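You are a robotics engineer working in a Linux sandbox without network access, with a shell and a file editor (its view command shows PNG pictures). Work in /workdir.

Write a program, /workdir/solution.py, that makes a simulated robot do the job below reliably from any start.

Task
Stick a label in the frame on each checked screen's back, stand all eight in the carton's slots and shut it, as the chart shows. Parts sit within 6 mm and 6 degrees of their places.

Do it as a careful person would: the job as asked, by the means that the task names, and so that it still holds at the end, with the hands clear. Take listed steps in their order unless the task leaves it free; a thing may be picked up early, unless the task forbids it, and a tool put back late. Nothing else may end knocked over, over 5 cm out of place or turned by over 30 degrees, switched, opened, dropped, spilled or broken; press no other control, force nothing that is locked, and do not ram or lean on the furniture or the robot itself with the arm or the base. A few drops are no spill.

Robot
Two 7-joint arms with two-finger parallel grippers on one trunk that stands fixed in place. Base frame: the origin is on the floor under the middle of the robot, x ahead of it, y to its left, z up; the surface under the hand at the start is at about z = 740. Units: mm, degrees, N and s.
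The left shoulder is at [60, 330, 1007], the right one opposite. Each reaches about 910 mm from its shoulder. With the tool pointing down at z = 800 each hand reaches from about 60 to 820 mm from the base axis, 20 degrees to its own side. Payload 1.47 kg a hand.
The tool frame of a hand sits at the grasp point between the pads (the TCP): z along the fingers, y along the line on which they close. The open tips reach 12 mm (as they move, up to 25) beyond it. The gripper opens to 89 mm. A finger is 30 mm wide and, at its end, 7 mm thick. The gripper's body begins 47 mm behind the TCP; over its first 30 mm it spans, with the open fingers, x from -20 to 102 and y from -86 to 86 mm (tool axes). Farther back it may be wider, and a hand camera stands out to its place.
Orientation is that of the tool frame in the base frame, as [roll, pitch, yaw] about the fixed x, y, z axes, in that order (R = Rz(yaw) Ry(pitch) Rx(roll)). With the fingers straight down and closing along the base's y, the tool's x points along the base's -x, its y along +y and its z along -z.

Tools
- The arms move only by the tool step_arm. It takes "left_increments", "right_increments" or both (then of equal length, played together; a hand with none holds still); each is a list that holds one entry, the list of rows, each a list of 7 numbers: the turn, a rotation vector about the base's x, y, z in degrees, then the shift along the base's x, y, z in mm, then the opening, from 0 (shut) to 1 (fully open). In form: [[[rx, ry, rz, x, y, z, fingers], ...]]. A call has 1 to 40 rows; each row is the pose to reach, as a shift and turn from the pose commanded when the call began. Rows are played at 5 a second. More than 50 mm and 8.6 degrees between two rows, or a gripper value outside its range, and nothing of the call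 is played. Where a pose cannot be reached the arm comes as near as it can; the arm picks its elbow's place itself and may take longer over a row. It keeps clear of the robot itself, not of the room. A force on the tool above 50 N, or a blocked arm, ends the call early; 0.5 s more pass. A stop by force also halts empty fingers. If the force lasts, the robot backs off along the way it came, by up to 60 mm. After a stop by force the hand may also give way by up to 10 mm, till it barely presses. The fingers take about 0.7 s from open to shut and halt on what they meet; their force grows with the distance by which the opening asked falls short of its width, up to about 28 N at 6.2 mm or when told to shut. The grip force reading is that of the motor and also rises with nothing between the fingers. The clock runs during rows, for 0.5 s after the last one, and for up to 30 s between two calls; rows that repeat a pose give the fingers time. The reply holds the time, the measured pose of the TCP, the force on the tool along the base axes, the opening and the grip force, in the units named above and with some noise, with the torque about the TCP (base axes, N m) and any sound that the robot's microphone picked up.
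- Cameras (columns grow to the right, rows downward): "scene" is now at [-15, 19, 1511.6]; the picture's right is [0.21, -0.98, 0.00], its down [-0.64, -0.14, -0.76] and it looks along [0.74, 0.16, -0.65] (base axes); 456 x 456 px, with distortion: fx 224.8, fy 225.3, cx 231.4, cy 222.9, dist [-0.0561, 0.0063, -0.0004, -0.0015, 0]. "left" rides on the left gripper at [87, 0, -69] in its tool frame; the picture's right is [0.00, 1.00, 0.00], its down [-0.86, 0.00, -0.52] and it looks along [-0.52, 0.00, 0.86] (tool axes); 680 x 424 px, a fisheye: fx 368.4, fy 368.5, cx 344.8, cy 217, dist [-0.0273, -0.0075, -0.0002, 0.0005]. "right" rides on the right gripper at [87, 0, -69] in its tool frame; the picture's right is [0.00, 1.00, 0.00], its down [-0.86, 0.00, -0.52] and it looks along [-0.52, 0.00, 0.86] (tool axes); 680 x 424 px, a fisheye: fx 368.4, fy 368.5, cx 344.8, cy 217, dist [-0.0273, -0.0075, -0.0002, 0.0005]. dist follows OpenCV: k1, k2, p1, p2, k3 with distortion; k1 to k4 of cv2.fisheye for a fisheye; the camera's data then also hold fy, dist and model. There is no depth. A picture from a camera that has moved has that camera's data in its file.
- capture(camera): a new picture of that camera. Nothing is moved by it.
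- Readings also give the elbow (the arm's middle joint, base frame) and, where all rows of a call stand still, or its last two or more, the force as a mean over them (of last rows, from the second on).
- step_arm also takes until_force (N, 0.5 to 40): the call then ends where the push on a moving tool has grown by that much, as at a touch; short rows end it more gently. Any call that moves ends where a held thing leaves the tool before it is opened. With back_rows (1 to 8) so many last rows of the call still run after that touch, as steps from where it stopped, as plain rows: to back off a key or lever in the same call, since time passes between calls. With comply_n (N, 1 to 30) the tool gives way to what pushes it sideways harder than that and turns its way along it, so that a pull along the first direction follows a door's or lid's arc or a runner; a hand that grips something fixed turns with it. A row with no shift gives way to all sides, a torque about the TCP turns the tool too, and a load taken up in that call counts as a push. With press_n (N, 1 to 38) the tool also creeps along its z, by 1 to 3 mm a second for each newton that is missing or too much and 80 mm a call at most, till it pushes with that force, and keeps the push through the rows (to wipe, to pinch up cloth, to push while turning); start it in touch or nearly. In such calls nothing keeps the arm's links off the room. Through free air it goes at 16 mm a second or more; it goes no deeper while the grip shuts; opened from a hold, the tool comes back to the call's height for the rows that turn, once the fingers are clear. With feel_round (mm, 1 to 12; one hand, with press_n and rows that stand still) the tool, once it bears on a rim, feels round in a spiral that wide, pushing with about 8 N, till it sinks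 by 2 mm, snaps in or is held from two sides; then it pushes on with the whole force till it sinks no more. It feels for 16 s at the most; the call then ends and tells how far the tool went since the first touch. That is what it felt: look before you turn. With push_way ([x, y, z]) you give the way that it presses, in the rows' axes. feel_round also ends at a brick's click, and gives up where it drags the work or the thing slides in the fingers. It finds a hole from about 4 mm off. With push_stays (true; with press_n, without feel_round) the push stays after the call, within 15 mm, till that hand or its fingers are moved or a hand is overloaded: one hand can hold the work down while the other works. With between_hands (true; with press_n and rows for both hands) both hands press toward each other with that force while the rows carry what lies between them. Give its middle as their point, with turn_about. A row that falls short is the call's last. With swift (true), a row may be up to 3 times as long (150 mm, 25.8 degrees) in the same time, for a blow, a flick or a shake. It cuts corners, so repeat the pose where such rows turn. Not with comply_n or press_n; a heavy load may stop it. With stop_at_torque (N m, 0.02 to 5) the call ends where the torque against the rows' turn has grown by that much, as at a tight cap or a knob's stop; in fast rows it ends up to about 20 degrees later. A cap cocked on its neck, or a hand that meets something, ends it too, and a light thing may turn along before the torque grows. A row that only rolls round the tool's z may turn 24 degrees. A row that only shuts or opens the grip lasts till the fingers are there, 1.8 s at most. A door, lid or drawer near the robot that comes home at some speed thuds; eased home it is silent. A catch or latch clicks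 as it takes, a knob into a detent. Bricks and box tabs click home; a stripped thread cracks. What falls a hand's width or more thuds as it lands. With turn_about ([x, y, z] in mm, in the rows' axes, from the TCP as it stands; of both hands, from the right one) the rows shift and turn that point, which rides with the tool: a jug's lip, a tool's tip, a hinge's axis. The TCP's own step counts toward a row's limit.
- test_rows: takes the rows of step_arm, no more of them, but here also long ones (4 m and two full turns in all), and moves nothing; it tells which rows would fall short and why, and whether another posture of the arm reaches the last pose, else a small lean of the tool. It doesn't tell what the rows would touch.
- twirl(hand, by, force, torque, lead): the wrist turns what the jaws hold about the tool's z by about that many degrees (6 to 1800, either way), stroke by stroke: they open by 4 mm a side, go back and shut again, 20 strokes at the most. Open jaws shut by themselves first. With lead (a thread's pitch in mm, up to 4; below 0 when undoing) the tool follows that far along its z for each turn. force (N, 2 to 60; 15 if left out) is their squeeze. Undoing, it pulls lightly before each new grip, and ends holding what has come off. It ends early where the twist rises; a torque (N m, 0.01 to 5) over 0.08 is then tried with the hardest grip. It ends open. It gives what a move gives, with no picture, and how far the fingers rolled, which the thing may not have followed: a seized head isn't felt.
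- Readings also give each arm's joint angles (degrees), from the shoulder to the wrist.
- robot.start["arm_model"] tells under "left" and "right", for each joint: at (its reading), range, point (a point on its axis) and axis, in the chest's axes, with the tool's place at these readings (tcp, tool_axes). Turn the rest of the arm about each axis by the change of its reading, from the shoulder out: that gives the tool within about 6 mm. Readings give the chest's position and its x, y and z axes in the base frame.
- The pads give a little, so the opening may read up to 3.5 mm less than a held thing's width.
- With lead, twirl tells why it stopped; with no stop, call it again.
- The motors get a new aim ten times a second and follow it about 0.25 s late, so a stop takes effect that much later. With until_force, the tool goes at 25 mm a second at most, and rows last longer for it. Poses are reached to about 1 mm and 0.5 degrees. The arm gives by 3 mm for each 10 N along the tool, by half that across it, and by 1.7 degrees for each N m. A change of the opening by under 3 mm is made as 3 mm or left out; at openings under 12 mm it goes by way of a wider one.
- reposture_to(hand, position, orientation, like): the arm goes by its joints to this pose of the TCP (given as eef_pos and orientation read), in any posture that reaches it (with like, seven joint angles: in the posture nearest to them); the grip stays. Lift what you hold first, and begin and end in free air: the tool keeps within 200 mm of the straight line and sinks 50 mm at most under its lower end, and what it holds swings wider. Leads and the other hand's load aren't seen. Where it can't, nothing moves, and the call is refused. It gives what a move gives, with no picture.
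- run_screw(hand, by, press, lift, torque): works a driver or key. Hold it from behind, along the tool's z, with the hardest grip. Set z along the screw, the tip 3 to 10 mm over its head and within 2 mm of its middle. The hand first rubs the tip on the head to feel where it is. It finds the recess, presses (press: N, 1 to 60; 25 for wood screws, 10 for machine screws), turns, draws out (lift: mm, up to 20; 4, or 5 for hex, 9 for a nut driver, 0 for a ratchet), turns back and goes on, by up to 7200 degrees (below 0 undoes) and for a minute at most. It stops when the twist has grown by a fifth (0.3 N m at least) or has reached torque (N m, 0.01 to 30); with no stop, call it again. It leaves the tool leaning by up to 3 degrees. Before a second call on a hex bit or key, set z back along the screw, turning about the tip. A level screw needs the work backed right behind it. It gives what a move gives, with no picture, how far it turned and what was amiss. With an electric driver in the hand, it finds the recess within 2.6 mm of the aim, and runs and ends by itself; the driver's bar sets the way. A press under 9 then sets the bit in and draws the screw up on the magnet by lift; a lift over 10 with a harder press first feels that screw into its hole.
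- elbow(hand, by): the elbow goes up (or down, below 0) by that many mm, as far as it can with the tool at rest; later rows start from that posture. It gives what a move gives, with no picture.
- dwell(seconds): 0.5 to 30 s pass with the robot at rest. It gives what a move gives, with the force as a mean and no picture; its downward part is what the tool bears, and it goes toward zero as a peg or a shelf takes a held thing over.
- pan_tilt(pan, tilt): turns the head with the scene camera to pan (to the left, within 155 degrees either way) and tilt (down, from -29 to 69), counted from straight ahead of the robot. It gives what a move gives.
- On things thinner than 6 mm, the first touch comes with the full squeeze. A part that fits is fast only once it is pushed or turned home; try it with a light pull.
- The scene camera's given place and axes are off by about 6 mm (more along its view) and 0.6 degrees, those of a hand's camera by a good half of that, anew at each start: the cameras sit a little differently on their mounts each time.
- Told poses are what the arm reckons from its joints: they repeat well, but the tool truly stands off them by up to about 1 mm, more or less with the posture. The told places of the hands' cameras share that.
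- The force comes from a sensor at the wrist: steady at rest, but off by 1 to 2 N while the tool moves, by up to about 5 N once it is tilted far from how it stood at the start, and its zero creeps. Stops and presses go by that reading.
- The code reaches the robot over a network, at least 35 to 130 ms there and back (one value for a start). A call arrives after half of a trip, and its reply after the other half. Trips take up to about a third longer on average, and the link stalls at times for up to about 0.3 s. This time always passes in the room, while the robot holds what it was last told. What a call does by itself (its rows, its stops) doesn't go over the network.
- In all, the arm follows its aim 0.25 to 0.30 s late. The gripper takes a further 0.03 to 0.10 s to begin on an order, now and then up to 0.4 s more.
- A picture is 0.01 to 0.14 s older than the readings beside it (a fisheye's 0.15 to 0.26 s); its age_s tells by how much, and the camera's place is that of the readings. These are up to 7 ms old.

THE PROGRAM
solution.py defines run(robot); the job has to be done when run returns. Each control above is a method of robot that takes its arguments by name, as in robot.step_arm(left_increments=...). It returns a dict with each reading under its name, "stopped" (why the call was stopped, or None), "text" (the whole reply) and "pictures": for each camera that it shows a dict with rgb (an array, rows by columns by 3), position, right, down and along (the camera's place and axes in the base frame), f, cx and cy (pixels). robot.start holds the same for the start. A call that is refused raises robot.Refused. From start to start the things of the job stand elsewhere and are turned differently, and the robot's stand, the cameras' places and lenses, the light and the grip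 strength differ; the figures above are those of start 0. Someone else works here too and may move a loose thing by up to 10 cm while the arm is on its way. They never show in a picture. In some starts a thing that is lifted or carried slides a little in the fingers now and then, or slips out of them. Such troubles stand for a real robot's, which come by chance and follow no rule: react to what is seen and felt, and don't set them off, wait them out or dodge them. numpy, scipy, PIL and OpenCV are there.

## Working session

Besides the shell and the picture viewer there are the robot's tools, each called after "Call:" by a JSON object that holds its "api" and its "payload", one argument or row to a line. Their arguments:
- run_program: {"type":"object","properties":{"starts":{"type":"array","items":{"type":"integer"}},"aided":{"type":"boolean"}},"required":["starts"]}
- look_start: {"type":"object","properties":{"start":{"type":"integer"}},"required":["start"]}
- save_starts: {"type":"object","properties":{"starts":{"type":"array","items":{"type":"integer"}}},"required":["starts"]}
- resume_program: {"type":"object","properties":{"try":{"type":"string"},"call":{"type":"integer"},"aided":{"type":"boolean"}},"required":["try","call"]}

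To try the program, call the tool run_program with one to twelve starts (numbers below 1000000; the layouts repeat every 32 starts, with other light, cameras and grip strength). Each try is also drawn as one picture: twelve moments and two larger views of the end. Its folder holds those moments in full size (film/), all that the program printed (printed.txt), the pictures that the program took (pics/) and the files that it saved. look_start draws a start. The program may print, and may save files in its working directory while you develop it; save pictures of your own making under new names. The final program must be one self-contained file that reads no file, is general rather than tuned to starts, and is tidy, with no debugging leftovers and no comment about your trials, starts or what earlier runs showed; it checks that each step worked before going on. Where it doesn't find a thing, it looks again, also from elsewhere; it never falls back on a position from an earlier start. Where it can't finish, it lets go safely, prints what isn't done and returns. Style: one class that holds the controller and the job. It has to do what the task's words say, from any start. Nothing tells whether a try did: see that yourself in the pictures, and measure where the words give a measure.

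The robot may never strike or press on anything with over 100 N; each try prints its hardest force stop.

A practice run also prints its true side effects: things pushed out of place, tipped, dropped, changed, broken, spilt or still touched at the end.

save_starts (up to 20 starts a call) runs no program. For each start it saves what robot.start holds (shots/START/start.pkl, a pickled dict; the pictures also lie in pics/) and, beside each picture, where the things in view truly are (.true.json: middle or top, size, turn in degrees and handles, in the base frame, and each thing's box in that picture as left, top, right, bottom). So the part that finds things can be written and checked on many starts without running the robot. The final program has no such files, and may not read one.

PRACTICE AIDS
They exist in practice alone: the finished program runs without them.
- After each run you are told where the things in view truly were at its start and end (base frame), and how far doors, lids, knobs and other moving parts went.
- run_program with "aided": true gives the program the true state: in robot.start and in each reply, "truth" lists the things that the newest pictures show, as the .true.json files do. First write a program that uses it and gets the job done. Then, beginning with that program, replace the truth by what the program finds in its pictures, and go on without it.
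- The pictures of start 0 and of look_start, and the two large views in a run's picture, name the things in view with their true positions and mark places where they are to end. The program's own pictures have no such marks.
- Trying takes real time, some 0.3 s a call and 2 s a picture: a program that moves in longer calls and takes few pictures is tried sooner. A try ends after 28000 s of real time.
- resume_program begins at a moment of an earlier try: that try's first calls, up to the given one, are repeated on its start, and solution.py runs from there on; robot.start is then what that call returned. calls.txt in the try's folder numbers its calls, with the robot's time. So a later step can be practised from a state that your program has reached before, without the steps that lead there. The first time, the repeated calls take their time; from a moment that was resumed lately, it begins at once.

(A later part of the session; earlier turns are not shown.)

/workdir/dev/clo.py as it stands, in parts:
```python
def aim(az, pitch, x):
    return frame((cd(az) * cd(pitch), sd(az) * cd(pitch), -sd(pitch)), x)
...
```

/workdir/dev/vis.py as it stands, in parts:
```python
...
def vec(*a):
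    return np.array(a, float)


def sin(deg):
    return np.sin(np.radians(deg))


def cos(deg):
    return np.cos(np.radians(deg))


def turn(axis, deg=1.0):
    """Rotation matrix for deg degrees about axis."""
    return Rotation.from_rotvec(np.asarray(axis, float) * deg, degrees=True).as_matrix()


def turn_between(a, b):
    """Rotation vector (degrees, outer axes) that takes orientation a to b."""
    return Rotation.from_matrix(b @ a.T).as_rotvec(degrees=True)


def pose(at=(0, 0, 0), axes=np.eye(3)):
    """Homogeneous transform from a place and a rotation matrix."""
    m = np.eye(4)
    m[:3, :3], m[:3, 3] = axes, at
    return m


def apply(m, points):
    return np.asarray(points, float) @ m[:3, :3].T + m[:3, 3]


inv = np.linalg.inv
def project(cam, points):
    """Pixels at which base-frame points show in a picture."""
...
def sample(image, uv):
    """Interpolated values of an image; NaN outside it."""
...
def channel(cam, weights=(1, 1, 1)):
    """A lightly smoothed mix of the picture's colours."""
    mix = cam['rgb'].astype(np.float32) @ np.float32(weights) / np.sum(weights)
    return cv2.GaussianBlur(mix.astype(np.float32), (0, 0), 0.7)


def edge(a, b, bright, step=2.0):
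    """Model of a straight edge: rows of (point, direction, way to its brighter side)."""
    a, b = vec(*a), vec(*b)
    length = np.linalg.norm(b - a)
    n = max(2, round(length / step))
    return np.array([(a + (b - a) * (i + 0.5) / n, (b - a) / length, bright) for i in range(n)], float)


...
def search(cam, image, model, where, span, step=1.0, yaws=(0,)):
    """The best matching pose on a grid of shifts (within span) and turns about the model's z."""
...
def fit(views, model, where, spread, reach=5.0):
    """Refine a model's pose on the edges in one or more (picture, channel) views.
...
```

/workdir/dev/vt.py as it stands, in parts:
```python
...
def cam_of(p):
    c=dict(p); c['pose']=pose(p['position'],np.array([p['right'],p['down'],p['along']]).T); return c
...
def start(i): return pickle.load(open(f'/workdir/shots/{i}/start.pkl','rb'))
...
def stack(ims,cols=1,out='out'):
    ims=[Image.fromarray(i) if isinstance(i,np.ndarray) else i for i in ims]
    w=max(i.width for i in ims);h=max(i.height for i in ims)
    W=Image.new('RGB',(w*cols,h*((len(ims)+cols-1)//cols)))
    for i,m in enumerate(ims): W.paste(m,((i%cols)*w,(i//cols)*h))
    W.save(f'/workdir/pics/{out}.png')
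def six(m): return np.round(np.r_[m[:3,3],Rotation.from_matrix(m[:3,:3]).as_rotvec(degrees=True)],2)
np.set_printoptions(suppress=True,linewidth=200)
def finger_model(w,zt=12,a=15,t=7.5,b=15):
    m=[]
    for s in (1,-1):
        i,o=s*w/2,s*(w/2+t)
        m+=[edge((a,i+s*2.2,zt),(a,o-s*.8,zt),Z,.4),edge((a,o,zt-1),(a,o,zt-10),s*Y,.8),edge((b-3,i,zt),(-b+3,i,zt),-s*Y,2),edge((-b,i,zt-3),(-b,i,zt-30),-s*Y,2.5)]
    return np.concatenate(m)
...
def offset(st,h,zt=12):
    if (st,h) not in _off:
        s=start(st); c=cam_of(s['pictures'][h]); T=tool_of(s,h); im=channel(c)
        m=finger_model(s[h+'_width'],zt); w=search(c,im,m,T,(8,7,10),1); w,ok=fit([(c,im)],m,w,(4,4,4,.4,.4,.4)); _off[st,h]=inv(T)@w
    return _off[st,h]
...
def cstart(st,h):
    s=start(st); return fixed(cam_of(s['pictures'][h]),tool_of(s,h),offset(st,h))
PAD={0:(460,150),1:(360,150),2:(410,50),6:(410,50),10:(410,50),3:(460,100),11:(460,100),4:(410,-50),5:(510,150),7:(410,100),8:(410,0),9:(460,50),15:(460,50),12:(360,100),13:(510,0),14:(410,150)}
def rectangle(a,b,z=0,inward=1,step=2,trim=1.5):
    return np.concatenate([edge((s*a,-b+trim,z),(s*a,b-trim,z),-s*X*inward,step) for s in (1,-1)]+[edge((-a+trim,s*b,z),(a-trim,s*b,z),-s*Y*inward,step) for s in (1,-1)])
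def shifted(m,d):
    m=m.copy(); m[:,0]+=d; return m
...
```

View /workdir/pics/out.png

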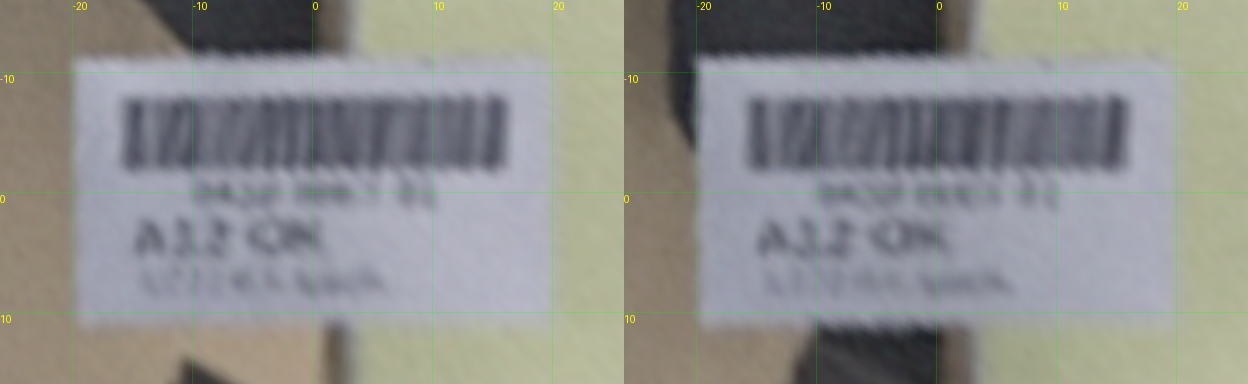

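```bash
cd /workdir; cat >> dev/vis.py <<'E'


def share(on_edge):
    """The part of a model's points that were seen on an edge."""
    return np.nansum(on_edge) / len(on_edge)


def match(cam, points, shades, where, span, yaw):
    """Find a flat pattern (shades at points) near a pose. Returns its pose and the correlation."""
    image = cv2.GaussianBlur(channel(cam), (0, 0), 1.0)
    shades = (shades - shades.mean()) / shades.std()
    for step, across, yaws in ((1.0, span, np.arange(-yaw, yaw + 1, 3)), (0.25, 1, np.arange(-2.5, 2.6, 0.5))):
        line = np.arange(-across, across + step / 2, step)
        shifts = np.stack(np.meshgrid(line, line, [0]), -1).reshape(-1, 3)
        best = (-2, where)
        for angle in yaws:
            turned = where @ pose(axes=turn(Z, angle))
            seen = np.nan_to_num(sample(image, project(cam, apply(turned, points + shifts[:, None]))))
            score = seen @ shades / len(shades) / (seen.std(1) + 1)
            if score.max() > best[0]:
                best = score.max(), turned @ pose(shifts[score.argmax()])
        where = best[1]
    return where, best[0]


def rectangle(x, y, half_x, half_y, inside=1, step=2.0, trim=1.5):
    """Edges of a rectangle in the plane z = 0 that is brighter (1) or darker (-1) than its ground."""
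    a, b = half_x - trim, half_y - trim
    return np.concatenate(
        [edge((x + s * half_x, y - b, 0), (x + s * half_x, y + b, 0), -s * inside * X, step) for s in (1, -1)]
        + [edge((x - a, y + s * half_y, 0), (x + a, y + s * half_y, 0), -s * inside * Y, step) for s in (1, -1)])


def moved(model, m):
    """An edge model carried along by a transform."""
    out = model @ m[:3, :3].T
    out[:, 0] += m[:3, 3]
    return out
E
cat > dev/job.py <<'E'


def axes_of(z, x):
    """Orientation with the given z axis and its x axis as near as can be to x."""
    z = vec(*z) / np.linalg.norm(z)
    x = vec(*x) - z * (vec(*x) @ z)
    x /= np.linalg.norm(x)
    return np.column_stack([x, np.cross(z, x), z])


def yaw_of(m):
    return np.degrees(np.arctan2(m[1, 0], m[0, 0]))


def flat(m):
    """The part of a transform that lies in its xy plane."""
    return pose((m[0, 3], m[1, 3], 0), turn(Z, yaw_of(m)))


def pitched(deg):
    """Tool pointing ahead and deg degrees down, fingers one above the other, camera on the left."""
    return axes_of((cos(deg), 0, -sin(deg)), Y)


def finger_model(width):
    """Outline of the wide open fingers as the hand's own camera sees them (tool frame)."""
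    parts = []
    for s in (1, -1):
        inner, outer = s * width / 2, s * (width / 2 + 7.5)
        parts += [edge((15, inner + 2.2 * s, 12), (15, outer - 0.8 * s, 12), Z, 0.4),
                  edge((15, outer, 11), (15, outer, 2), s * Y, 0.8),
                  edge((12, inner, 12), (-12, inner, 12), -s * Y),
                  edge((-15, inner, 9), (-15, inner, -18), -s * Y, 2.5)]
    return np.concatenate(parts)


def carton_model():
    """Tops of the teeth between the slots, and the inner edges of the rim."""
    teeth = [moved(rectangle(15 * k, 60 * s, 2, 10, step=3, trim=0.8), pose((0, 0, -37)))
             for k in range(-3, 4) for s in (1, -1)]
    rim = [edge((-60, 85.5 * s, -1), (60, 85.5 * s, -1), s * Y, 3) for s in (1, -1)]
    return np.concatenate(teeth + rim)


# The robot.
HANDS = ('left', 'right')
WIDE = 88.8                             # full opening
TIP = 22.8                              # shut fingertips beyond the TCP
LEFT_SHOULDER = vec(60, 330, 1007)
DOWN = axes_of(-Z, -X)
DOWN_ACROSS = axes_of(-Z, -Y)           # fingers closing along x, camera on the right
POSTURE_RACK = (10, 10, -10, 120, 0, 60, -95)
POSTURE_DISPENSER = (95, -45, -80, 150, -130, 40, 20)
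POSTURE_LABELLING = (130, -45, -70, 140, -90, 65, 10)
LABELLING_AT = pose((430, -68, 930))    # where a screen is held, back up, between the hands

# The bench. Where to search for each fixture, from the middle of the blue mat.
BENCH_HEIGHT = 740
RACK_NEAR, DISPENSER_NEAR, CARTON_NEAR = (98, 280, 43), (75, -290, 75.5), (144, 0, 84)
COUNT = 8
RACK_PITCH, LABEL_PITCH, SLOT_PITCH = 30, 32, 15
SEAT = -43                              # middle of a seated screen, from the carton's hinges

# A screen's frame lies in the middle of its back: x away from the notch, y to its top edge.
STANDING = pose((-1.5, 0, 0), axes_of(-X, -Y))
FRAME = pose((0, 8.2, 0))
GRIP_ALONG, GRIP_DEPTH = 40, 13
# A label's frame lies in its middle: x along its length, z out of its print.
LABEL_DEPTH = 8
LABEL_IN_HAND = pose((0, 0, TIP - LABEL_DEPTH + 20), axes_of(Y, Z))

BLUE = (0, 0, 1)
MAT = rectangle(0, 0, 49, 159, step=12, trim=20)
LABEL = rectangle(0, 0, 20, 11)
LABEL_ROW = np.concatenate([moved(LABEL[::2], pose((0, LABEL_PITCH * (k - 3.5), 0))) for k in range(COUNT)])
PRINT = np.stack(np.meshgrid(np.arange(-10, 19.1), np.arange(-10, 10.1), [0]), -1).reshape(-1, 3)
PLATE = rectangle(0, 0, 77.5, 34, step=3)
SCREEN = np.concatenate([PLATE, rectangle(19, -16, 47, 6, -1, 4), rectangle(0, 8.2, 21.5, 12.7),
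                         rectangle(0, 8.2, 22.7, 13.9, -1)])
SCREEN_TOP = np.concatenate([edge((-74, 34, 0), (74, 34, 0), -Y, 4), edge((-74, 37.5, -3), (74, 37.5, -3), Y, 4),
                             edge((77.5, 32, 0), (77.5, 5, 0), -X), edge((-77.5, 32, 0), (-77.5, 8, 0), X)])
RACK_ROW = np.concatenate([moved(SCREEN_TOP[SCREEN_TOP[:, 0, 1] > 18][::2],
                                 pose((RACK_PITCH * (k - 3.5), 0, 0)) @ STANDING) for k in range(COUNT)])
CARTON = carton_model()


class Packer:
    """Labels the screens, stands them in the carton and shuts it."""

    def __init__(self, robot):
        self.robot = robot
        self.state = robot.start
        self.aim = {hand: self.tool(hand) for hand in HANDS}
        self.opening = {hand: WIDE for hand in HANDS}
        self.mount = {hand: np.eye(4) for hand in HANDS}    # corrections of the cameras' places
        self.rack = self.dispenser = self.carton = None
        self.held = None                                    # the screen in the left tool's frame
        self.label_print = None
        self.packed = 0

    # ------------------------------------------------------------------ readings and motion

    def tool(self, hand):
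        axes = Rotation.from_euler('xyz', self.state[hand + '_orientation'], degrees=True).as_matrix()
        return pose(self.state[hand + '_eef_pos'], axes)

    def width(self, hand):
        return self.state[hand + '_width']

    def force(self, hand):
        return vec(*self.state.get(hand + '_mean force', self.state[hand + '_wrist_force']))

    def look(self, camera):
        """A new picture, with the corrected pose of its camera."""
        cam = dict(self.robot.capture(camera=camera)['pictures'][camera])
        cam['pose'] = pose(cam['position'], np.column_stack([cam['right'], cam['down'], cam['along']]))
        if camera in HANDS:
            tool = self.tool(camera)
            cam['pose'] = tool @ self.mount[camera] @ inv(tool) @ cam['pose']
        return cam

    def rows(self, hand, way, mm, deg):
        """(pose, opening) rows along a way of poses, openings and (pose, opening) pairs."""
        rows, here, opening = [], self.aim[hand], self.opening[hand]
        for stop in way:
            goal, opening = stop if isinstance(stop, tuple) else (stop, opening) if np.ndim(stop) else (here, stop)
            shift, swing = goal[:3, 3] - here[:3, 3], turn_between(here[:3, :3], goal[:3, :3])
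            n = max(1, int(np.ceil(max(np.linalg.norm(shift) / mm, np.linalg.norm(swing) / deg))))
            rows += [(pose(here[:3, 3] + shift * k / n, turn(swing, k / n) @ here[:3, :3]), opening)
                     for k in range(1, n + 1)]
            here = goal
        return rows

    def move(self, left=(), right=(), mm=40, deg=8, rest=0, **options):
        """Send the hands along their ways. Returns why they were stopped, or None."""
        plan = {hand: self.rows(hand, way, mm, deg) for hand, way in zip(HANDS, (left, right)) if len(way)}
        length = max(map(len, plan.values())) + rest
        for first in range(0, length, 40):
            calls = {}
            for hand, rows in plan.items():
                part = (rows + rows[-1:] * length)[first:min(first + 40, length)]
                origin = self.aim[hand]
                calls[hand + '_increments'] = [[
                    [*turn_between(origin[:3, :3], m[:3, :3]).tolist(), *(m - origin)[:3, 3].tolist(), gap / WIDE]
                    for m, gap in part]]
                self.aim[hand], self.opening[hand] = part[-1]
            self.state = self.robot.step_arm(**calls, **options)
            stopped = self.state['stopped']
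            for hand in plan:
                miss = inv(self.aim[hand]) @ self.tool(hand)
                if np.linalg.norm(miss[:3, 3]) > 8 or np.linalg.norm(turn_between(np.eye(3), miss[:3, :3])) > 4:
                    stopped = stopped or f'the {hand} arm fell short'
            if stopped:
                for hand in plan:
                    self.aim[hand] = self.tool(hand)
                return stopped
        return None

    def go(self, **ways):
        """A move through free air, which has to arrive."""
        stopped = self.move(**ways)
        if stopped:
            raise RuntimeError(stopped)

    def reposture(self, hand, goal, like):
        angles = Rotation.from_matrix(goal[:3, :3]).as_euler('xyz', degrees=True)
        self.state = self.robot.reposture_to(hand=hand, position=goal[:3, 3].tolist(), orientation=angles.tolist(),
                                             like=list(like))
        self.aim[hand] = self.tool(hand)

    # ------------------------------------------------------------------ finding the fixtures

    def find_mat(self):
        """The blue mat on the bench, which tells where to look for all else."""
        for camera, head in (('scene', None), ('left', None), ('right', None),
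                             ('scene', (0, 50)), ('scene', (35, 45)), ('scene', (-35, 45))):
            if head:
                self.robot.pan_tilt(pan=head[0], tilt=head[1])
            cam = self.look(camera)
            red, blue = channel(cam, (1, 0, 0)), channel(cam, BLUE)
            image = 255 * blue / (red + blue + 10)
            mat = search(cam, image, MAT, pose((450, 0, BENCH_HEIGHT)), (240, 400, 0), 8, range(-30, 31, 5))
            mat, on_edge = fit([(cam, image)], MAT, mat, (10, 10, 0, 0, 0, 4))
            if share(on_edge) > 0.6:
                return mat
        raise RuntimeError('the blue mat is not to be seen')

    def survey(self, hand, near, model, colours):
        """Set the hand's camera right by its own fingers, then find a row of things with it."""
        for view in ((-110, 0, 240), (-130, 40, 270), (-80, -40, 220)):
            self.go(**{hand: [(near @ pose(view, DOWN), WIDE)]}, rest=2)
            self.mount[hand] = np.eye(4)
            cam, tool, fingers = self.look(hand), self.tool(hand), finger_model(self.width(hand))
            image = channel(cam)
            seen, on_edge = fit([(cam, image)], fingers, search(cam, image, fingers, tool, (10, 8, 12)),
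                                (4, 4, 4, 0.4, 0.4, 0.4))
            if share(on_edge) < 0.8:
                continue
            self.mount[hand] = inv(seen) @ tool
            cam['pose'] = tool @ inv(seen) @ cam['pose']
            image = channel(cam, colours)
            row = search(cam, image, model, near, (50, 50, 0), 2, range(-6, 7, 2))
            row, on_edge = fit([(cam, image)], model, row, (5, 5, 2, 0, 0, 2))
            if share(on_edge) > 0.5:
                return row
        raise RuntimeError(f'the {hand} hand does not find its stock')

    def find_carton(self):
        """Measure the carton afresh with the left camera, from above."""
        height = 140 if self.held is None else 140 + 120 * abs(self.held[2, 0])
        for view, span in (((-80, 10, height), 6), ((-60, 30, height + 20), 30), ((-90, 40, height + 70), 110)):
            self.go(left=[self.carton @ pose(view, DOWN_ACROSS)], rest=2)
            cam = self.look('left')
            image = channel(cam)
            carton = search(cam, image, CARTON, self.carton, (span, span, 0), 1 + span // 40, (-2, 0, 2))
            carton, on_edge = fit([(cam, image)], CARTON, carton, (5, 5, 1, 0, 0, 2), 3)
            if share(on_edge) > 0.25:
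                self.carton = carton
                return cam
        raise RuntimeError('the carton is not to be seen')

    # ------------------------------------------------------------------ picking

    def pick_label(self, k):
        """Take a label by the end that overhangs the dispenser, scooping from below."""
        near = self.dispenser @ pose((0, LABEL_PITCH * (k - 3.5), 0))

        def at(label, x, z):
            return label @ pose((x - 20, 0, z), pitched(45))

        self.reposture('right', at(near, 0, 130), POSTURE_DISPENSER)
        for height in (60, 80, 105):
            self.go(right=[(at(near, -13, height), 24)], rest=2)
            cam = self.look('right')
            image = channel(cam, BLUE)
            label = search(cam, image, LABEL, near, (12, 12, 0), 1, range(-12, 13, 4))
            label, on_edge = fit([(cam, image)], LABEL, label, (5, 5, 0.7, 0, 0, 5))
            if share(on_edge) < 0.7:
                continue
            self.label_print = sample(cv2.GaussianBlur(channel(cam), (0, 0), 1.0), project(cam, apply(label, PRINT)))
            self.go(right=[at(label, -13, 50), at(label, -13, 18.3)], mm=10, rest=1)
            self.go(right=[at(label, -2.5, 18.3), at(label, 1.3, 38.5)], mm=4, rest=1)
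            self.go(right=[0], rest=1)
            self.move(right=[at(label, 0, 130)], mm=15)
            if 0.15 < self.width('right') < 0.65:
                return
        raise RuntimeError('a label could not be taken')

    def screen_grip(self, slot):
        """The left tool in a screen's frame, leaning as far as the arm needs to reach the slot."""
        for lean in range(0, 50, 5):
            axes = axes_of(-Y, X) @ turn(Y, lean)
            grip = pose(vec(GRIP_ALONG, 37.5 - GRIP_DEPTH, -1.5) - TIP * axes[:, 2], axes)
            tool = pose((0, 0, 90)) @ slot @ grip
            arm = tool[:3, 3] - LEFT_SHOULDER
            along = arm @ tool[:3, 2]
            if np.hypot(along - 247, np.linalg.norm(arm - along * tool[:3, 2]) - 76) < 630:
                break
        return grip

    def slot(self, k):
        """A screen's pose in the k-th slot from the back."""
        return self.carton @ pose((SLOT_PITCH * (3.5 - k), 0, SEAT)) @ STANDING

    def pick_screen(self, k):
        """Take the k-th screen from the front out of the rack, by its top edge."""
        place = self.rack @ pose((RACK_PITCH * (k - 3.5), 0, 0))
        grip = self.screen_grip(self.slot(k))
        self.reposture('left', self.rack @ pose((-40, 0, 217), DOWN_ACROSS), POSTURE_RACK)
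        for view in ((-65, -10, 100), (-65, -10, 100), (-45, 0, 115), (-85, 0, 115)):
            self.go(left=[(place @ pose(view, DOWN_ACROSS), 16)], rest=2)
            cam = self.look('left')
            image = channel(cam)
            screen = search(cam, image, SCREEN_TOP, place @ STANDING, (10, 0, 10))
            screen, on_edge = fit([(cam, image)], SCREEN_TOP, screen, (5, 0.3, 5, 1, 2, 0.3), 3)
            if share(on_edge) < 0.5:
                continue
            hold = screen @ grip
            self.go(left=[pose((0, 0, 45)) @ hold, pose((0, 0, 25)) @ hold], mm=25)
            if self.move(left=[hold], mm=5, until_force=5):
                self.go(left=[pose((0, 0, 60)) @ hold], mm=15)
                continue
            self.go(left=[0], rest=1)
            self.move(left=[pose((0, 0, 100)) @ hold], mm=15)
            if 2 < self.width('left') < 4:
                self.held = inv(grip)
                return
        raise RuntimeError('a screen could not be taken')

    # ------------------------------------------------------------------ labelling

    def present(self):
        """Bring the screen, back up, under the right hand."""
        self.reposture('right', LABELLING_AT @ pose((-10, 8, 105), pitched(45)), POSTURE_LABELLING)
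        half_way = LABELLING_AT @ pose((20, 220, 25), turn(Z, 45) @ STANDING[:3, :3] @ turn(X, 0))
        self.go(left=[m @ inv(self.held) for m in (half_way, pose((0, 50, 0)) @ LABELLING_AT, LABELLING_AT)])

    def face_off(self):
        """Put the right hand where each hand's camera sees what the other holds."""
        self.go(right=[self.aim['left'] @ pose((-15, 85, 38), axes_of(-Y, -Z))], rest=2)

    def inspect_screen(self):
        """Measure the held screen with the right camera. Returns the picture and the screen's pose."""
        cam = self.look('right')
        image = channel(cam, BLUE)
        screen = self.tool('left') @ self.held
        seen = search(cam, image, SCREEN, screen, (14, 14, 0), 1, range(-16, 17, 2))
        seen, on_edge = fit([(cam, image)], SCREEN, seen, (5, 5, 1.5, 1, 1, 3), 3)
        if share(on_edge) < 0.5:
            raise RuntimeError('the held screen is not to be seen')
        self.held = self.held @ flat(inv(screen) @ seen)
        return cam, seen

    def inspect_label(self):
        """Measure the held label with the left camera. Returns its offset from the usual grip."""
        usual = self.tool('right') @ LABEL_IN_HAND
        seen, score = match(self.look('left'), PRINT, self.label_print, usual, 7, 18)
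        if score < 0.6:
            raise RuntimeError('the held label is not to be seen')
        return inv(usual) @ seen

    def lay_label(self, frame, offset):
        """Set the label's far end down, let go, swing the near end down after it and press."""
        depth = LABEL_DEPTH - offset[0, 3]
        askew = LABEL_IN_HAND @ pose((offset[0, 3], 0, 0)) @ inv(offset) @ inv(LABEL_IN_HAND)

        def at(pitch, gap, slope, x=0, z=0):
            axes = pitched(pitch)
            end = vec(20 - 40 * cos(slope) + x, 0, 40 * sin(slope) + z)
            return frame @ pose(end + (depth - 23.2) * axes[:, 2] + gap / 2 * axes[:, 1], axes) @ askew, gap

        self.go(right=[at(45, 0, 45, z=25)])
        self.go(right=[at(45, 0, 45, z=0.3)], mm=6, rest=1)
        self.go(right=[14], rest=1)
        self.go(right=[at(45, 14, 30), at(45, 14, 24), at(45, 14, 17), at(60, 14, 16), at(70, 14, 14.5),
                       at(80, 14, 14, -0.5), at(90, 14, 14, -1)], mm=3, deg=5, rest=2)
        self.press(frame @ pose((-13, 0, 23.2), pitched(90)))

    def press(self, touch):
        """Push the right fingertips down, from a little above touch, till they bear firmly."""
        free, depth = self.force('right')[2], 1.0
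        while depth < 8:
            self.go(right=[pose((0, 0, -depth)) @ touch], mm=2, rest=3)
            missing = 5.5 - (self.force('right')[2] - free)
            if missing < 1:
                return
            depth += missing / 3
        raise RuntimeError('the label could not be pressed on')

    def stick_label(self):
        self.face_off()
        offset = self.inspect_label()
        _, screen = self.inspect_screen()
        self.lay_label(screen @ FRAME, offset)
        self.go(right=[pose((0, 0, 15)) @ self.aim['right']], mm=8)
        self.face_off()
        cam, screen = self.inspect_screen()
        label, score = match(cam, PRINT, self.label_print, screen @ FRAME, 8, 12)
        if score < 0.6:
            raise RuntimeError('the label is not on the screen')
        self.go(right=[LABELLING_AT @ pose((0, -130, 90), pitched(90))])
        return inv(screen @ FRAME) @ label

    # ------------------------------------------------------------------ packing

    def stow_screen(self, k):
        """Stand the held screen in the k-th slot from the back."""
        self.go(left=[pose(((LABELLING_AT[0, 3] + self.carton[0, 3]) / 2 - 30, self.carton[1, 3] / 2 + 50, 1010),
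                           DOWN_ACROSS)])
        self.find_carton()
        seat = self.slot(k) @ inv(self.held)
        lean = abs(self.held[2, 0])
        release = pose((0, 0, (12 if k == 0 else 5) + 15 * lean)) @ seat
        self.go(left=[pose((0, 0, 90)) @ seat], rest=1)
        if self.move(left=[release], mm=5, until_force=4):
            raise RuntimeError('the screen does not go into its slot')
        self.go(left=[9], rest=2)
        self.held = None
        self.go(left=[pose((0, 0, 45)) @ seat], mm=15)
        cam = self.find_carton()
        image = channel(cam)
        screen, on_edge = fit([(cam, image)], SCREEN_TOP, search(cam, image, SCREEN_TOP, self.slot(k), (4, 0, 4)),
                              (3, 0.3, 3, 1, 1, 0.3), 3)
        if share(on_edge) < 0.4:
            raise RuntimeError('the screen is not seated in its slot')

    def do_job(self):
        mat = self.find_mat()
        self.rack = self.survey('left', mat @ pose(RACK_NEAR), RACK_ROW, (1, 1, 1))
        self.dispenser = self.survey('right', mat @ pose(DISPENSER_NEAR), LABEL_ROW, BLUE)
        self.carton = mat @ pose(CARTON_NEAR)
        self.go(left=[16], right=[24])
        for k in range(COUNT):
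            self.pick_label(k)
            self.pick_screen(k)
            self.present()
            self.stick_label()
            self.stow_screen(k)
            self.packed += 1


def run(robot):
    Packer(robot).do_job()
E
cat > /tmp/c.py <<'E'
import sys; sys.path.insert(0,'/workdir/dev')
from vt import *
import time
exec(open('/workdir/dev/job.py').read())
for st in range(16):
    px,py=PAD[st]; c=cam_of(start(st)['pictures']['scene']); t=time.time()
    red, blue = channel(c, (1, 0, 0)), channel(c, BLUE); image = 255 * blue / (red + blue + 10)
    mat = search(c, image, MAT, pose((450, 0, BENCH_HEIGHT)), (240, 400, 0), 8, range(-30, 31, 5))
    mat, ok = fit([(c, image)], MAT, mat, (10, 10, 0, 0, 0, 4)); t1=time.time()-t
    o=[st,six(mat)[[0,1,5]]-(px,py,0),share(ok).round(2)]
    for h,near,model,col,tr in (('left',RACK_NEAR,RACK_ROW,(1,1,1),(px+100,py+280,783)),('right',DISPENSER_NEAR,LABEL_ROW,BLUE,(px+77,py-290,815.5))):
        c=cstart(st,h); image=channel(c,col)
        row = search(c, image, model, mat@pose(near), (50, 50, 0), 2, range(-6, 7, 2))
        row, ok = fit([(c, image)], model, row, (5, 5, 2, 0, 0, 2)); o+=[six(inv(pose(tr))@row)[[0,1,2,5]],share(ok).round(2)]
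    print(*o,round(t1,1),round(time.time()-t,1))
E
python3 /tmp/c.py
```

```text
0 [ 282.12 -252.25   19.88] 0.25 [ 136.08 -230.62   -0.72   14.24] 0.11 [ 337.55 -268.87   -0.26   13.38] 0.16 0.1 0.9
1 [233.56 100.6   -9.87] 0.25 [276.91 104.94  -0.42 -10.35] 0.09 [118.92  57.62  -0.   -15.86] 0.0 0.1 0.7
2 [ 82.36 199.51   4.92] 0.25 [ 23.44 153.05   0.01   1.18] 0.09 [ 52.05 156.9   -0.39  -3.27] 0.19 0.1 0.7
3 [ 206.02 -188.92   -0.11] 0.17 [ 158.11 -241.55    0.17    0.68] 0.12 [ 148.42 -233.47    0.     -6.11] 0.0 0.1 0.7
4 [ 81.18 -72.88 -15.16] 0.25 [ 108.13 -129.68   -0.36  -10.46] 0.07 [ -65.55 -111.66   -0.09  -20.76] 0.06 0.1 0.7
5 [-41.67  65.51  -9.91] 0.17 [ 1.33 16.88 -1.33  0.01] 0.74 [-156.97   22.7    -0.04  -16.06] 0.03 0.1 0.6
6 [130.57  71.67 -14.98] 0.17 [236.16  56.97  -0.12 -12.92] 0.11 [-14.98  34.62  -0.16 -21.48] 0.19 0.1 0.7
7 [ 253.49 -234.49   20.19] 0.25 [ 102.7  -220.52    0.38   24.09] 0.08 [ 315.2  -253.02    1.29   13.99] 0.16 0.1 0.6
8 [  70.2  -169.06   30.  ] 0.17 [ -89.03 -117.38   -0.15   23.99] 0.08 [ 178.18 -158.53    0.14   24.37] 0.09 0.1 0.6
9 [ 41.48 192.86 -24.85] 0.17 [142.83 115.64   0.1  -26.32] 0.09 [-153.56  169.45    0.05  -28.22] 0.09 0.1 0.6
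10 [247.95 315.06  -0.07] 0.0 [264.54 300.5    0.97   3.75] 0.11 [191.53 271.16   0.26  -5.79] 0.16 0.1 0.6
11 [ 54.46  67.87 -29.9 ] 0.17 [135.05 -35.17   0.16 -25.58] 0.09 [-171.74   57.56    0.01  -35.97] 0.0 0.1 0.6
12 [ -3.3  -61.83 -20.01] 0.25 [  50.21 -105.11   -0.64  -13.51] 0.12 [-175.91  -93.      0.    -26.01] 0.0 0.1 0.7
13 [ -46.08 -131.92  -30.19] 0.17 [  69.07 -196.22   -0.43  -35.45] 0.08 [-273.53 -141.64    0.27  -34.74] 0.09 0.1 0.7
14 [44.94 34.99  9.8 ] 0.33 [ 0.2  29.1  -2.02  0.32] 0.62 [47.19 -1.19  0.22  2.91] 0.06 0.1 0.6
15 [ 223.67 -263.13   30.03] 0.17 [   9.08 -251.88   -0.09   36.45] 0.11 [ 331.7  -252.78    0.1    24.4 ] 0.03 0.1 0.7
```

```bash
cd /workdir; python3 - <<'E'
import re
s=open('dev/vt.py').read()
a=s.index('def rectangle(a,b'); b=s.index('def shifted')
s=s[:a]+s[b:]
s=s.replace('def finger_model(w,zt=12','def finger_model0(w,zt=12').replace("m=finger_model(s[h","m=finger_model0(s[h")
open('dev/vt.py','w').write(s)
E
python3 /tmp/c.py
```

```text
0 [7.71 1.74 0.08] 1.0 [ 0.96 -1.4  -1.19  0.01] 0.89 [-4.58 -0.67 -2.7  -0.  ] 1.0 0.3 1.3
1 [-0.42  7.76 -0.32] 1.0 [ 1.06 -1.91 -2.72 -0.05] 0.78 [ 1.65  0.36 -1.62  0.01] 1.0 0.2 1.2
2 [-0.35  2.07 -0.65] 1.0 [ 0.26 -1.83 -2.36  0.09] 0.84 [-0.81  1.32 -0.93  0.06] 1.0 0.3 1.2
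3 [ 3.27 -0.74  0.05] 0.77 [ 0.98 -0.85 -3.61 -0.04] 0.86 [-2.04 -0.56 -1.98 -0.01] 1.0 0.2 1.1
4 [6.62 5.6  0.02] 0.98 [ 1.04 -1.51 -1.86 -0.28] 0.75 [ 0.02 -0.06 -1.01  0.1 ] 0.99 0.2 1.1
5 [4.79 9.17 0.03] 0.71 [ 0.79 -1.97 -0.72  0.07] 0.96 [-2.7   1.   -0.63  0.06] 0.85 0.2 1.1
6 [ 7.38 -5.2  -0.09] 0.98 [ 0.18 -0.33 -0.97  0.31] 0.8 [ 0.69 -2.29  0.61  0.05] 1.0 0.2 1.0
7 [-5.19 -2.04  0.2 ] 1.0 [-31.41  -0.92  -2.66  -0.2 ] 0.72 [ 0.37 -0.67 -1.15 -0.04] 1.0 0.2 1.1
8 [ 6.84  2.45 -0.82] 1.0 [ 0.24 -1.05 -2.5   0.09] 0.76 [-1.12 -0.95  0.37 -0.  ] 0.98 0.2 1.1
9 [ 1.22 -6.13  0.18] 1.0 [ 0.13 -0.29 -3.05  0.23] 0.79 [-1.39 -1.37 -0.85  0.07] 1.0 0.2 1.1
10 [ 3.15  2.27 -0.79] 0.89 [ 0.31 -0.79 -2.    0.19] 0.77 [-1.47 -0.31 -2.23 -0.  ] 1.0 0.2 1.0
11 [ 5.47 16.65 -0.16] 0.86 [-29.82  -4.71  -4.53   0.24] 0.86 [-3.3   0.84 -1.8   0.02] 0.96 0.2 1.1
12 [ 8.4  -9.42  0.19] 0.91 [-0.14 -1.37 -1.    0.24] 0.79 [ 0.02 -0.06 -1.75 -0.07] 1.0 0.2 1.1
13 [ 7.47  4.47 -0.25] 0.61 [-0.26 -1.19 -1.1  -0.02] 0.82 [-2.56 -0.11 -1.11  0.09] 0.98 0.2 1.1
14 [ 2.46 -8.62 -0.37] 1.0 [-0.02 -1.   -1.48  0.14] 0.88 [ 0.94 -0.22 -1.97  0.1 ] 1.0 0.2 1.1
15 [ 2.18 -5.56  0.79] 0.88 [-0.1  -0.35 -1.84  0.2 ] 0.9 [ 0.34  1.14 -0.88  0.13] 0.97 0.2 1.2
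```

```bash
cd /workdir; python3 - <<'E'
s=open('dev/job.py').read()
a=s.index('    def find_mat(self):'); b=s.index('    def find_carton(self):')
s=s[:a]+'''    @staticmethod
    def mat_in(cam, near, span, step, yaws):
        """The pose of the blue mat in a picture, or None."""
        red, blue = channel(cam, (1, 0, 0)), channel(cam, BLUE)
        image = 255 * blue / (red + blue + 10)
        mat, on_edge = fit([(cam, image)], MAT, search(cam, image, MAT, near, span, step, yaws), (10, 10, 0, 0, 0, 4))
        return mat if share(on_edge) > 0.55 else None

    def find_mat(self):
        """Find the blue mat on the bench, which tells where to look for all else."""
        for camera, head in (('scene', None), ('left', None), ('right', None),
                             ('scene', (0, 50)), ('scene', (35, 45)), ('scene', (-35, 45))):
            if head:
                self.robot.pan_tilt(pan=head[0], tilt=head[1])
            self.mat = self.mat_in(self.look(camera), pose((450, 0, BENCH_HEIGHT)), (240, 400, 0), 8, range(-30, 31, 5))
            if self.mat is not None:
                return
        raise RuntimeError('the blue mat is not to be seen')

    def survey(self, hand, near, model, colours):
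        """Set a hand's camera right by its own fingers, then find a row of things with it."""
        inward = -np.sign(near[1])
        for view, span in (((-110, 60 * inward, 240), 12), ((-130, 100 * inward, 270), 12), ((-80, 0, 240), 60)):
            self.go(**{hand: [(self.mat @ pose(near) @ pose(view, DOWN), WIDE)]}, rest=2)
            self.mount[hand] = np.eye(4)
            cam, tool, fingers = self.look(hand), self.tool(hand), finger_model(self.width(hand))
            image = channel(cam)
            seen, on_edge = fit([(cam, image)], fingers, search(cam, image, fingers, tool, (10, 8, 12)),
                                (4, 4, 4, 0.4, 0.4, 0.4))
            if share(on_edge) < 0.8:
                continue
            self.mount[hand] = inv(seen) @ tool
            cam['pose'] = tool @ inv(seen) @ cam['pose']
            mat = self.mat_in(cam, self.mat, (30, 30, 0), 2, (-2, 0, 2))
            if mat is not None:
                self.mat = mat
            image = channel(cam, colours)
            row = search(cam, image, model, self.mat @ pose(near), (span, span, 0), 1.5, range(-4, 5, 2))
            row, on_edge = fit([(cam, image)], model, row, (5, 5, 2, 0, 0, 2))
            if share(on_edge) > 0.5:
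                return row
        raise RuntimeError(f'the {hand} hand does not find its stock')

'''+s[b:]
s=s.replace('''        mat = self.find_mat()
        self.rack = self.survey('left', mat @ pose(RACK_NEAR), RACK_ROW, (1, 1, 1))
        self.dispenser = self.survey('right', mat @ pose(DISPENSER_NEAR), LABEL_ROW, BLUE)
        self.carton = mat @ pose(CARTON_NEAR)
''','''        self.find_mat()
        self.rack = self.survey('left', RACK_NEAR, RACK_ROW, (1, 1, 1))
        self.carton = self.mat @ pose(CARTON_NEAR)
        self.dispenser = self.survey('right', DISPENSER_NEAR, LABEL_ROW, BLUE)
''')
s=s.replace("self.rack = self.dispenser = self.carton = None","self.mat = self.rack = self.dispenser = self.carton = None")
s=s.replace("turn(Z, 45) @ STANDING[:3, :3] @ turn(X, 0))","turn(Z, 45) @ STANDING[:3, :3])")
s=s.replace("self.go(right=[LABELLING_AT @ pose((0, -130, 90), pitched(90))])","self.go(right=[pose((LABELLING_AT[0, 3], min(-200, self.carton[1, 3] - 280), 1020), pitched(90))])")
open('dev/job.py','w').write(s)
E
cat > dev/dbg.py <<'E'


import pickle, traceback, time
np.set_printoptions(suppress=True, linewidth=200)
def six(m): return np.round(np.r_[m[:3, 3], Rotation.from_matrix(m[:3, :3]).as_rotvec(degrees=True)], 1)
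def sx(m, idx=(0, 1, 2, 3, 4, 5)): return '[' + ' '.join(f'{a:g}' for a in six(m)[list(idx)] + 0.0) + ']'
LOG = open('log.txt', 'a', buffering=1)
def log(*a): print(*a, file=LOG)
_fit, _match = fit, match
NUM = [0]; LAST = {}
def fit(views, model, where, spread, reach=5.0):
    w, ok = _fit(views, model, where, spread, reach)
    name = next((k for k, v in globals().items() if v is model), 'other')
    NUM[0] += 1; LAST[name] = w, share(ok)
    pickle.dump(dict(cam=views[0][0], model=model, prior=where, pose=w, ok=ok), open(f'f{NUM[0]:03d}_{name}.pkl', 'wb'))
    log(f'  fit {NUM[0]} {name} {sx(w)} share {share(ok):.2f}')
    return w, ok
def match(cam, points, shades, where, span, yaw):
    w, sc = _match(cam, points, shades, where, span, yaw)
    NUM[0] += 1; LAST['match'] = w, sc
    pickle.dump(dict(cam=cam, points=points, shades=shades, prior=where, pose=w), open(f'f{NUM[0]:03d}_match.pkl', 'wb'))
    log(f'  match {NUM[0]} {sx(inv(where) @ w)} score {sc:.2f}')
    return w, sc
class Dev(Packer):
    def things(s):
        T = s.state.get('truth') or []
        return T['things'] if isinstance(T, dict) else T
    def near(s, name, at):
        L = [t for t in s.things() if name in t['name']]
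        if not L: return None
        t = min(L, key=lambda t: np.linalg.norm(vec(*t['centre']) - at[:3, 3]))
        return np.round(apply(inv(at), t['centre']), 1).tolist(), t.get('yaw'), t.get('tilt')
    def q(s, h): return [round(a) for a in s.state[h + '_joint angles']]
    def heard(s):
        return [l[:90] for l in s.state['text'].split('\n') if not l.startswith(('left', 'right', 'clock', 'chest', 'head'))]
    def move(s, left=(), right=(), **k):
        r = super().move(left, right, **k)
        if r or s.heard(): print(f"!! t={s.state['clock']:.0f}", traceback.extract_stack()[-3].name, (r or '')[:70], [h for h in s.heard() if not h.startswith('stopped')], s.width('left'), s.width('right'))
        for h, w in zip(HANDS, (left, right)):
            if len(w): log(f"t={s.state['clock']:.1f} {h} {s.state[h + '_eef_pos']} err {sx(inv(s.aim[h]) @ s.tool(h))} F {s.force(h)} w {s.width(h)} q {s.q(h)}")
        return r
    def reposture(s, h, goal, like):
        super().reposture(h, goal, like)
        log(f"t={s.state['clock']:.1f} repost {h} {s.q(h)}")
        if s.heard(): print('!! repost', s.heard())
    def snap(s, cam, name):
        c = s.look(cam); c['tools'] = {h: s.tool(h) for h in HANDS}; c['carton'] = s.carton
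        pickle.dump(c, open(f's_{name}.pkl', 'wb')); return c
    def inspect_label(s):
        s.off = super().inspect_label(); s.offsc = LAST['match'][1]; return s.off
    def lay_label(s, frame, offset):
        s.frame = frame
        super().lay_label(frame, offset)
    def stick_label(s):
        h0 = s.held
        e = super().stick_label()
        print(s.packed, f"t={s.state['clock']:.0f} lean {np.degrees(np.arcsin(abs(h0[2, 0]))):.0f} held {sx(inv(h0) @ s.held, (0, 1, 5))} inhand {sx(s.off, (0, 1, 5))} {s.offsc:.2f} -> label {sx(e, (0, 1, 5))} {LAST['match'][1]:.2f}")
        return e
def run(robot):
    Dev(robot).do_job()
E
cat > dev/mk2.sh <<'E'
#!/bin/bash
cd /workdir/dev; cat vis.py job.py "$@" > ../solution.py; python3 -c "import ast;ast.parse(open('../solution.py').read())"
E
chmod +x dev/mk2.sh; dev/mk2.sh dbg.py
```

```text
(no output)
```

Call:
{"api": "run_program", "payload": {
  "starts": [0,13],
  "aided": true
}}

```text
start 0: the program crashed; ended at 74 s after 44 calls; force stops 0; side effects: lcd is still touched; lcd carton is still touched; picture: runs/022_start0/film.png
truly, at the start (base frame, mm): checked screen middle [455.0, 430.0, 783.0], turned 0.0 degrees; stock label middle [537.0, -28.0, 815.0], turned -90.0 degrees; checked screen middle [485.0, 430.0, 783.0], turned 0.0 degrees; stock label middle [537.0, -60.0, 815.0], turned -90.0 degrees; checked screen middle [515.0, 430.0, 783.0], turned 0.0 degrees; stock label middle [537.0, -92.0, 815.0], turned -90.0 degrees; checked screen middle [545.0, 430.0, 783.0], turned 0.0 degrees; stock label middle [537.0, -124.0, 815.0], turned -90.0 degrees; checked screen middle [575.0, 430.0, 783.0], turned 0.0 degrees; stock label middle [537.0, -156.0, 815.0], turned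 -90.0 degrees; checked screen middle [605.0, 430.0, 783.0], turned 0.0 degrees; stock label middle [537.0, -188.0, 815.0], turned -90.0 degrees; checked screen middle [635.0, 430.0, 783.0], turned 0.0 degrees; stock label middle [537.0, -220.0, 815.0], turned -90.0 degrees; checked screen middle [665.0, 430.0, 783.0], turned 0.0 degrees; stock label middle [537.0, -252.0, 815.0], turned -90.0 degrees
truly, at the end (base frame, mm): checked screen middle [659.0, 153.0, 794.0], turned -66.0 degrees; stock label middle [537.0, -28.0, 815.0], turned -90.0 degrees; checked screen middle [485.0, 430.0, 783.0], turned 0.0 degrees; stock label middle [537.0, -60.0, 815.0], turned -90.0 degrees; checked screen middle [515.0, 430.0, 783.0], turned 0.0 degrees; stock label middle [537.0, -92.0, 815.0], turned -90.0 degrees; checked screen middle [545.0, 430.0, 783.0], turned 0.0 degrees; stock label middle [537.0, -124.0, 815.0], turned -90.0 degrees; checked screen middle [575.0, 430.0, 783.0], turned 0.0 degrees; stock label middle [537.0, -156.0, 815.0], turned -90.0 degrees; checked screen middle [605.0, 430.0, 783.0], turned 0.0 degrees; stock label middle [537.0, -188.0, 815.0], turned -90.0 degrees; checked screen middle [635.0, 430.0, 783.0], turned 0.0 degrees; stock label middle [537.0, -220.0, 815.0], turned -90.0 degrees; checked screen middle [665.0, 430.0, 783.0], turned 0.0 degrees; stock label middle [658.0, 155.0, 803.0], turned 66.0 degrees
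0 t=63 lean 0 held [1.6 1.1 0.1] inhand [0.4 2.7 -0.5] 0.62 -> label [-3 0.5 -1] 0.94
!! t=74 do_job stopped in row 16 (left hand): the force on the tool changed by as muc [] 2.9 14.0
Traceback (most recent call last):
  File "solution.py", line 657, in run
    Dev(robot).do_job()
    ~~~~~~~~~~~~~~~~~^^
  File "solution.py", line 592, in do_job
    self.stow_screen(k)
    ~~~~~~~~~~~~~~~~^^^
  File "solution.py", line 570, in stow_screen
    raise RuntimeError('the screen does not go into its slot')
RuntimeError: the screen does not go into its slot

start 13: the program crashed; ended at 144 s after 83 calls; force stops 0; side effects: lcd is still touched; lcd label is still touched; lcd is still touched; picture: runs/022_start13/film.png
truly, at the start (base frame, mm): checked screen middle [505.0, 280.0, 783.0], turned 0.0 degrees; stock label middle [587.0, -178.0, 815.0], turned -90.0 degrees; checked screen middle [535.0, 280.0, 783.0], turned 0.0 degrees; stock label middle [587.0, -210.0, 815.0], turned -90.0 degrees; checked screen middle [565.0, 280.0, 783.0], turned 0.0 degrees; stock label middle [587.0, -242.0, 815.0], turned -90.0 degrees; checked screen middle [595.0, 280.0, 783.0], turned 0.0 degrees; stock label middle [587.0, -274.0, 815.0], turned -90.0 degrees; checked screen middle [625.0, 280.0, 783.0], turned 0.0 degrees; stock label middle [587.0, -306.0, 815.0], turned -90.0 degrees; checked screen middle [655.0, 280.0, 783.0], turned 0.0 degrees; stock label middle [587.0, -338.0, 815.0], turned -90.0 degrees; checked screen middle [685.0, 280.0, 783.0], turned 0.0 degrees; stock label middle [587.0, -370.0, 815.0], turned -90.0 degrees; checked screen middle [715.0, 280.0, 783.0], turned 0.0 degrees; stock label middle [587.0, -402.0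, 815.0], turned -90.0 degrees
truly, at the end (base frame, mm): checked screen middle [710.0, 0.0, 781.0], turned 0.0 degrees; stock label middle [587.0, -178.0, 815.0], turned -90.0 degrees; checked screen middle [695.0, 1.0, 792.0], turned -147.0 degrees; stock label middle [587.0, -210.0, 815.0], turned -90.0 degrees; checked screen middle [565.0, 280.0, 783.0], turned 0.0 degrees; stock label middle [587.0, -242.0, 815.0], turned -90.0 degrees; checked screen middle [595.0, 280.0, 783.0], turned 0.0 degrees; stock label middle [587.0, -274.0, 815.0], turned -90.0 degrees; checked screen middle [625.0, 280.0, 783.0], turned 0.0 degrees; stock label middle [587.0, -306.0, 815.0], turned -90.0 degrees; checked screen middle [655.0, 280.0, 783.0], turned 0.0 degrees; stock label middle [587.0, -338.0, 815.0], turned -90.0 degrees; checked screen middle [685.0, 280.0, 783.0], turned 0.0 degrees; stock label middle [693.0, -4.0, 801.0], turned 171.0 degrees; checked screen middle [715.0, 280.0, 783.0], turned 0.0 degrees; stock label middle [708.0, 1.0, 790.0], turned 77.0 degrees
truly, parts that move: slotted screen carton tuck flap turns from 4 (shut) to 90 (open) degrees: 18 at the start, 18 to 18 on the way, 18 at the end; slotted screen carton lid turns from 0 (shut) to 175 (open) degrees: 113.1 at the start, 113.1 to 133.1 on the way, 131.2 at the end; slotted screen carton left dust flap turns from 0 (shut) to 150 (open) degrees: 142.1 at the start, 142.1 to 142.1 on the way, 142.1 at the end; slotted screen carton right dust flap turns from 0 (shut) to 150 (open) degrees: 142.2 at the start, 142.2 to 142.2 on the way, 142.2 at the end
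0 t=62 lean 30 held [-0.4 3 -0.1] inhand [0.5 0 -0.5] 0.78 -> label [-1.5 0.1 -2] 0.93
1 t=132 lean 25 held [0.1 2.5 0] inhand [0.3 1.8 0.5] 0.79 -> label [4.3 0.5 -1] 0.88
!! t=144 do_job stopped in row 16 (left hand): the force on the tool changed by as muc [] 2.8 14.4
Traceback (most recent call last):
  File "solution.py", line 657, in run
    Dev(robot).do_job()
    ~~~~~~~~~~~~~~~~~^^
  File "solution.py", line 592, in do_job
    self.stow_screen(k)
    ~~~~~~~~~~~~~~~~^^^
  File "solution.py", line 570, in stow_screen
    raise RuntimeError('the screen does not go into its slot')
RuntimeError: the screen does not go into its slot
```

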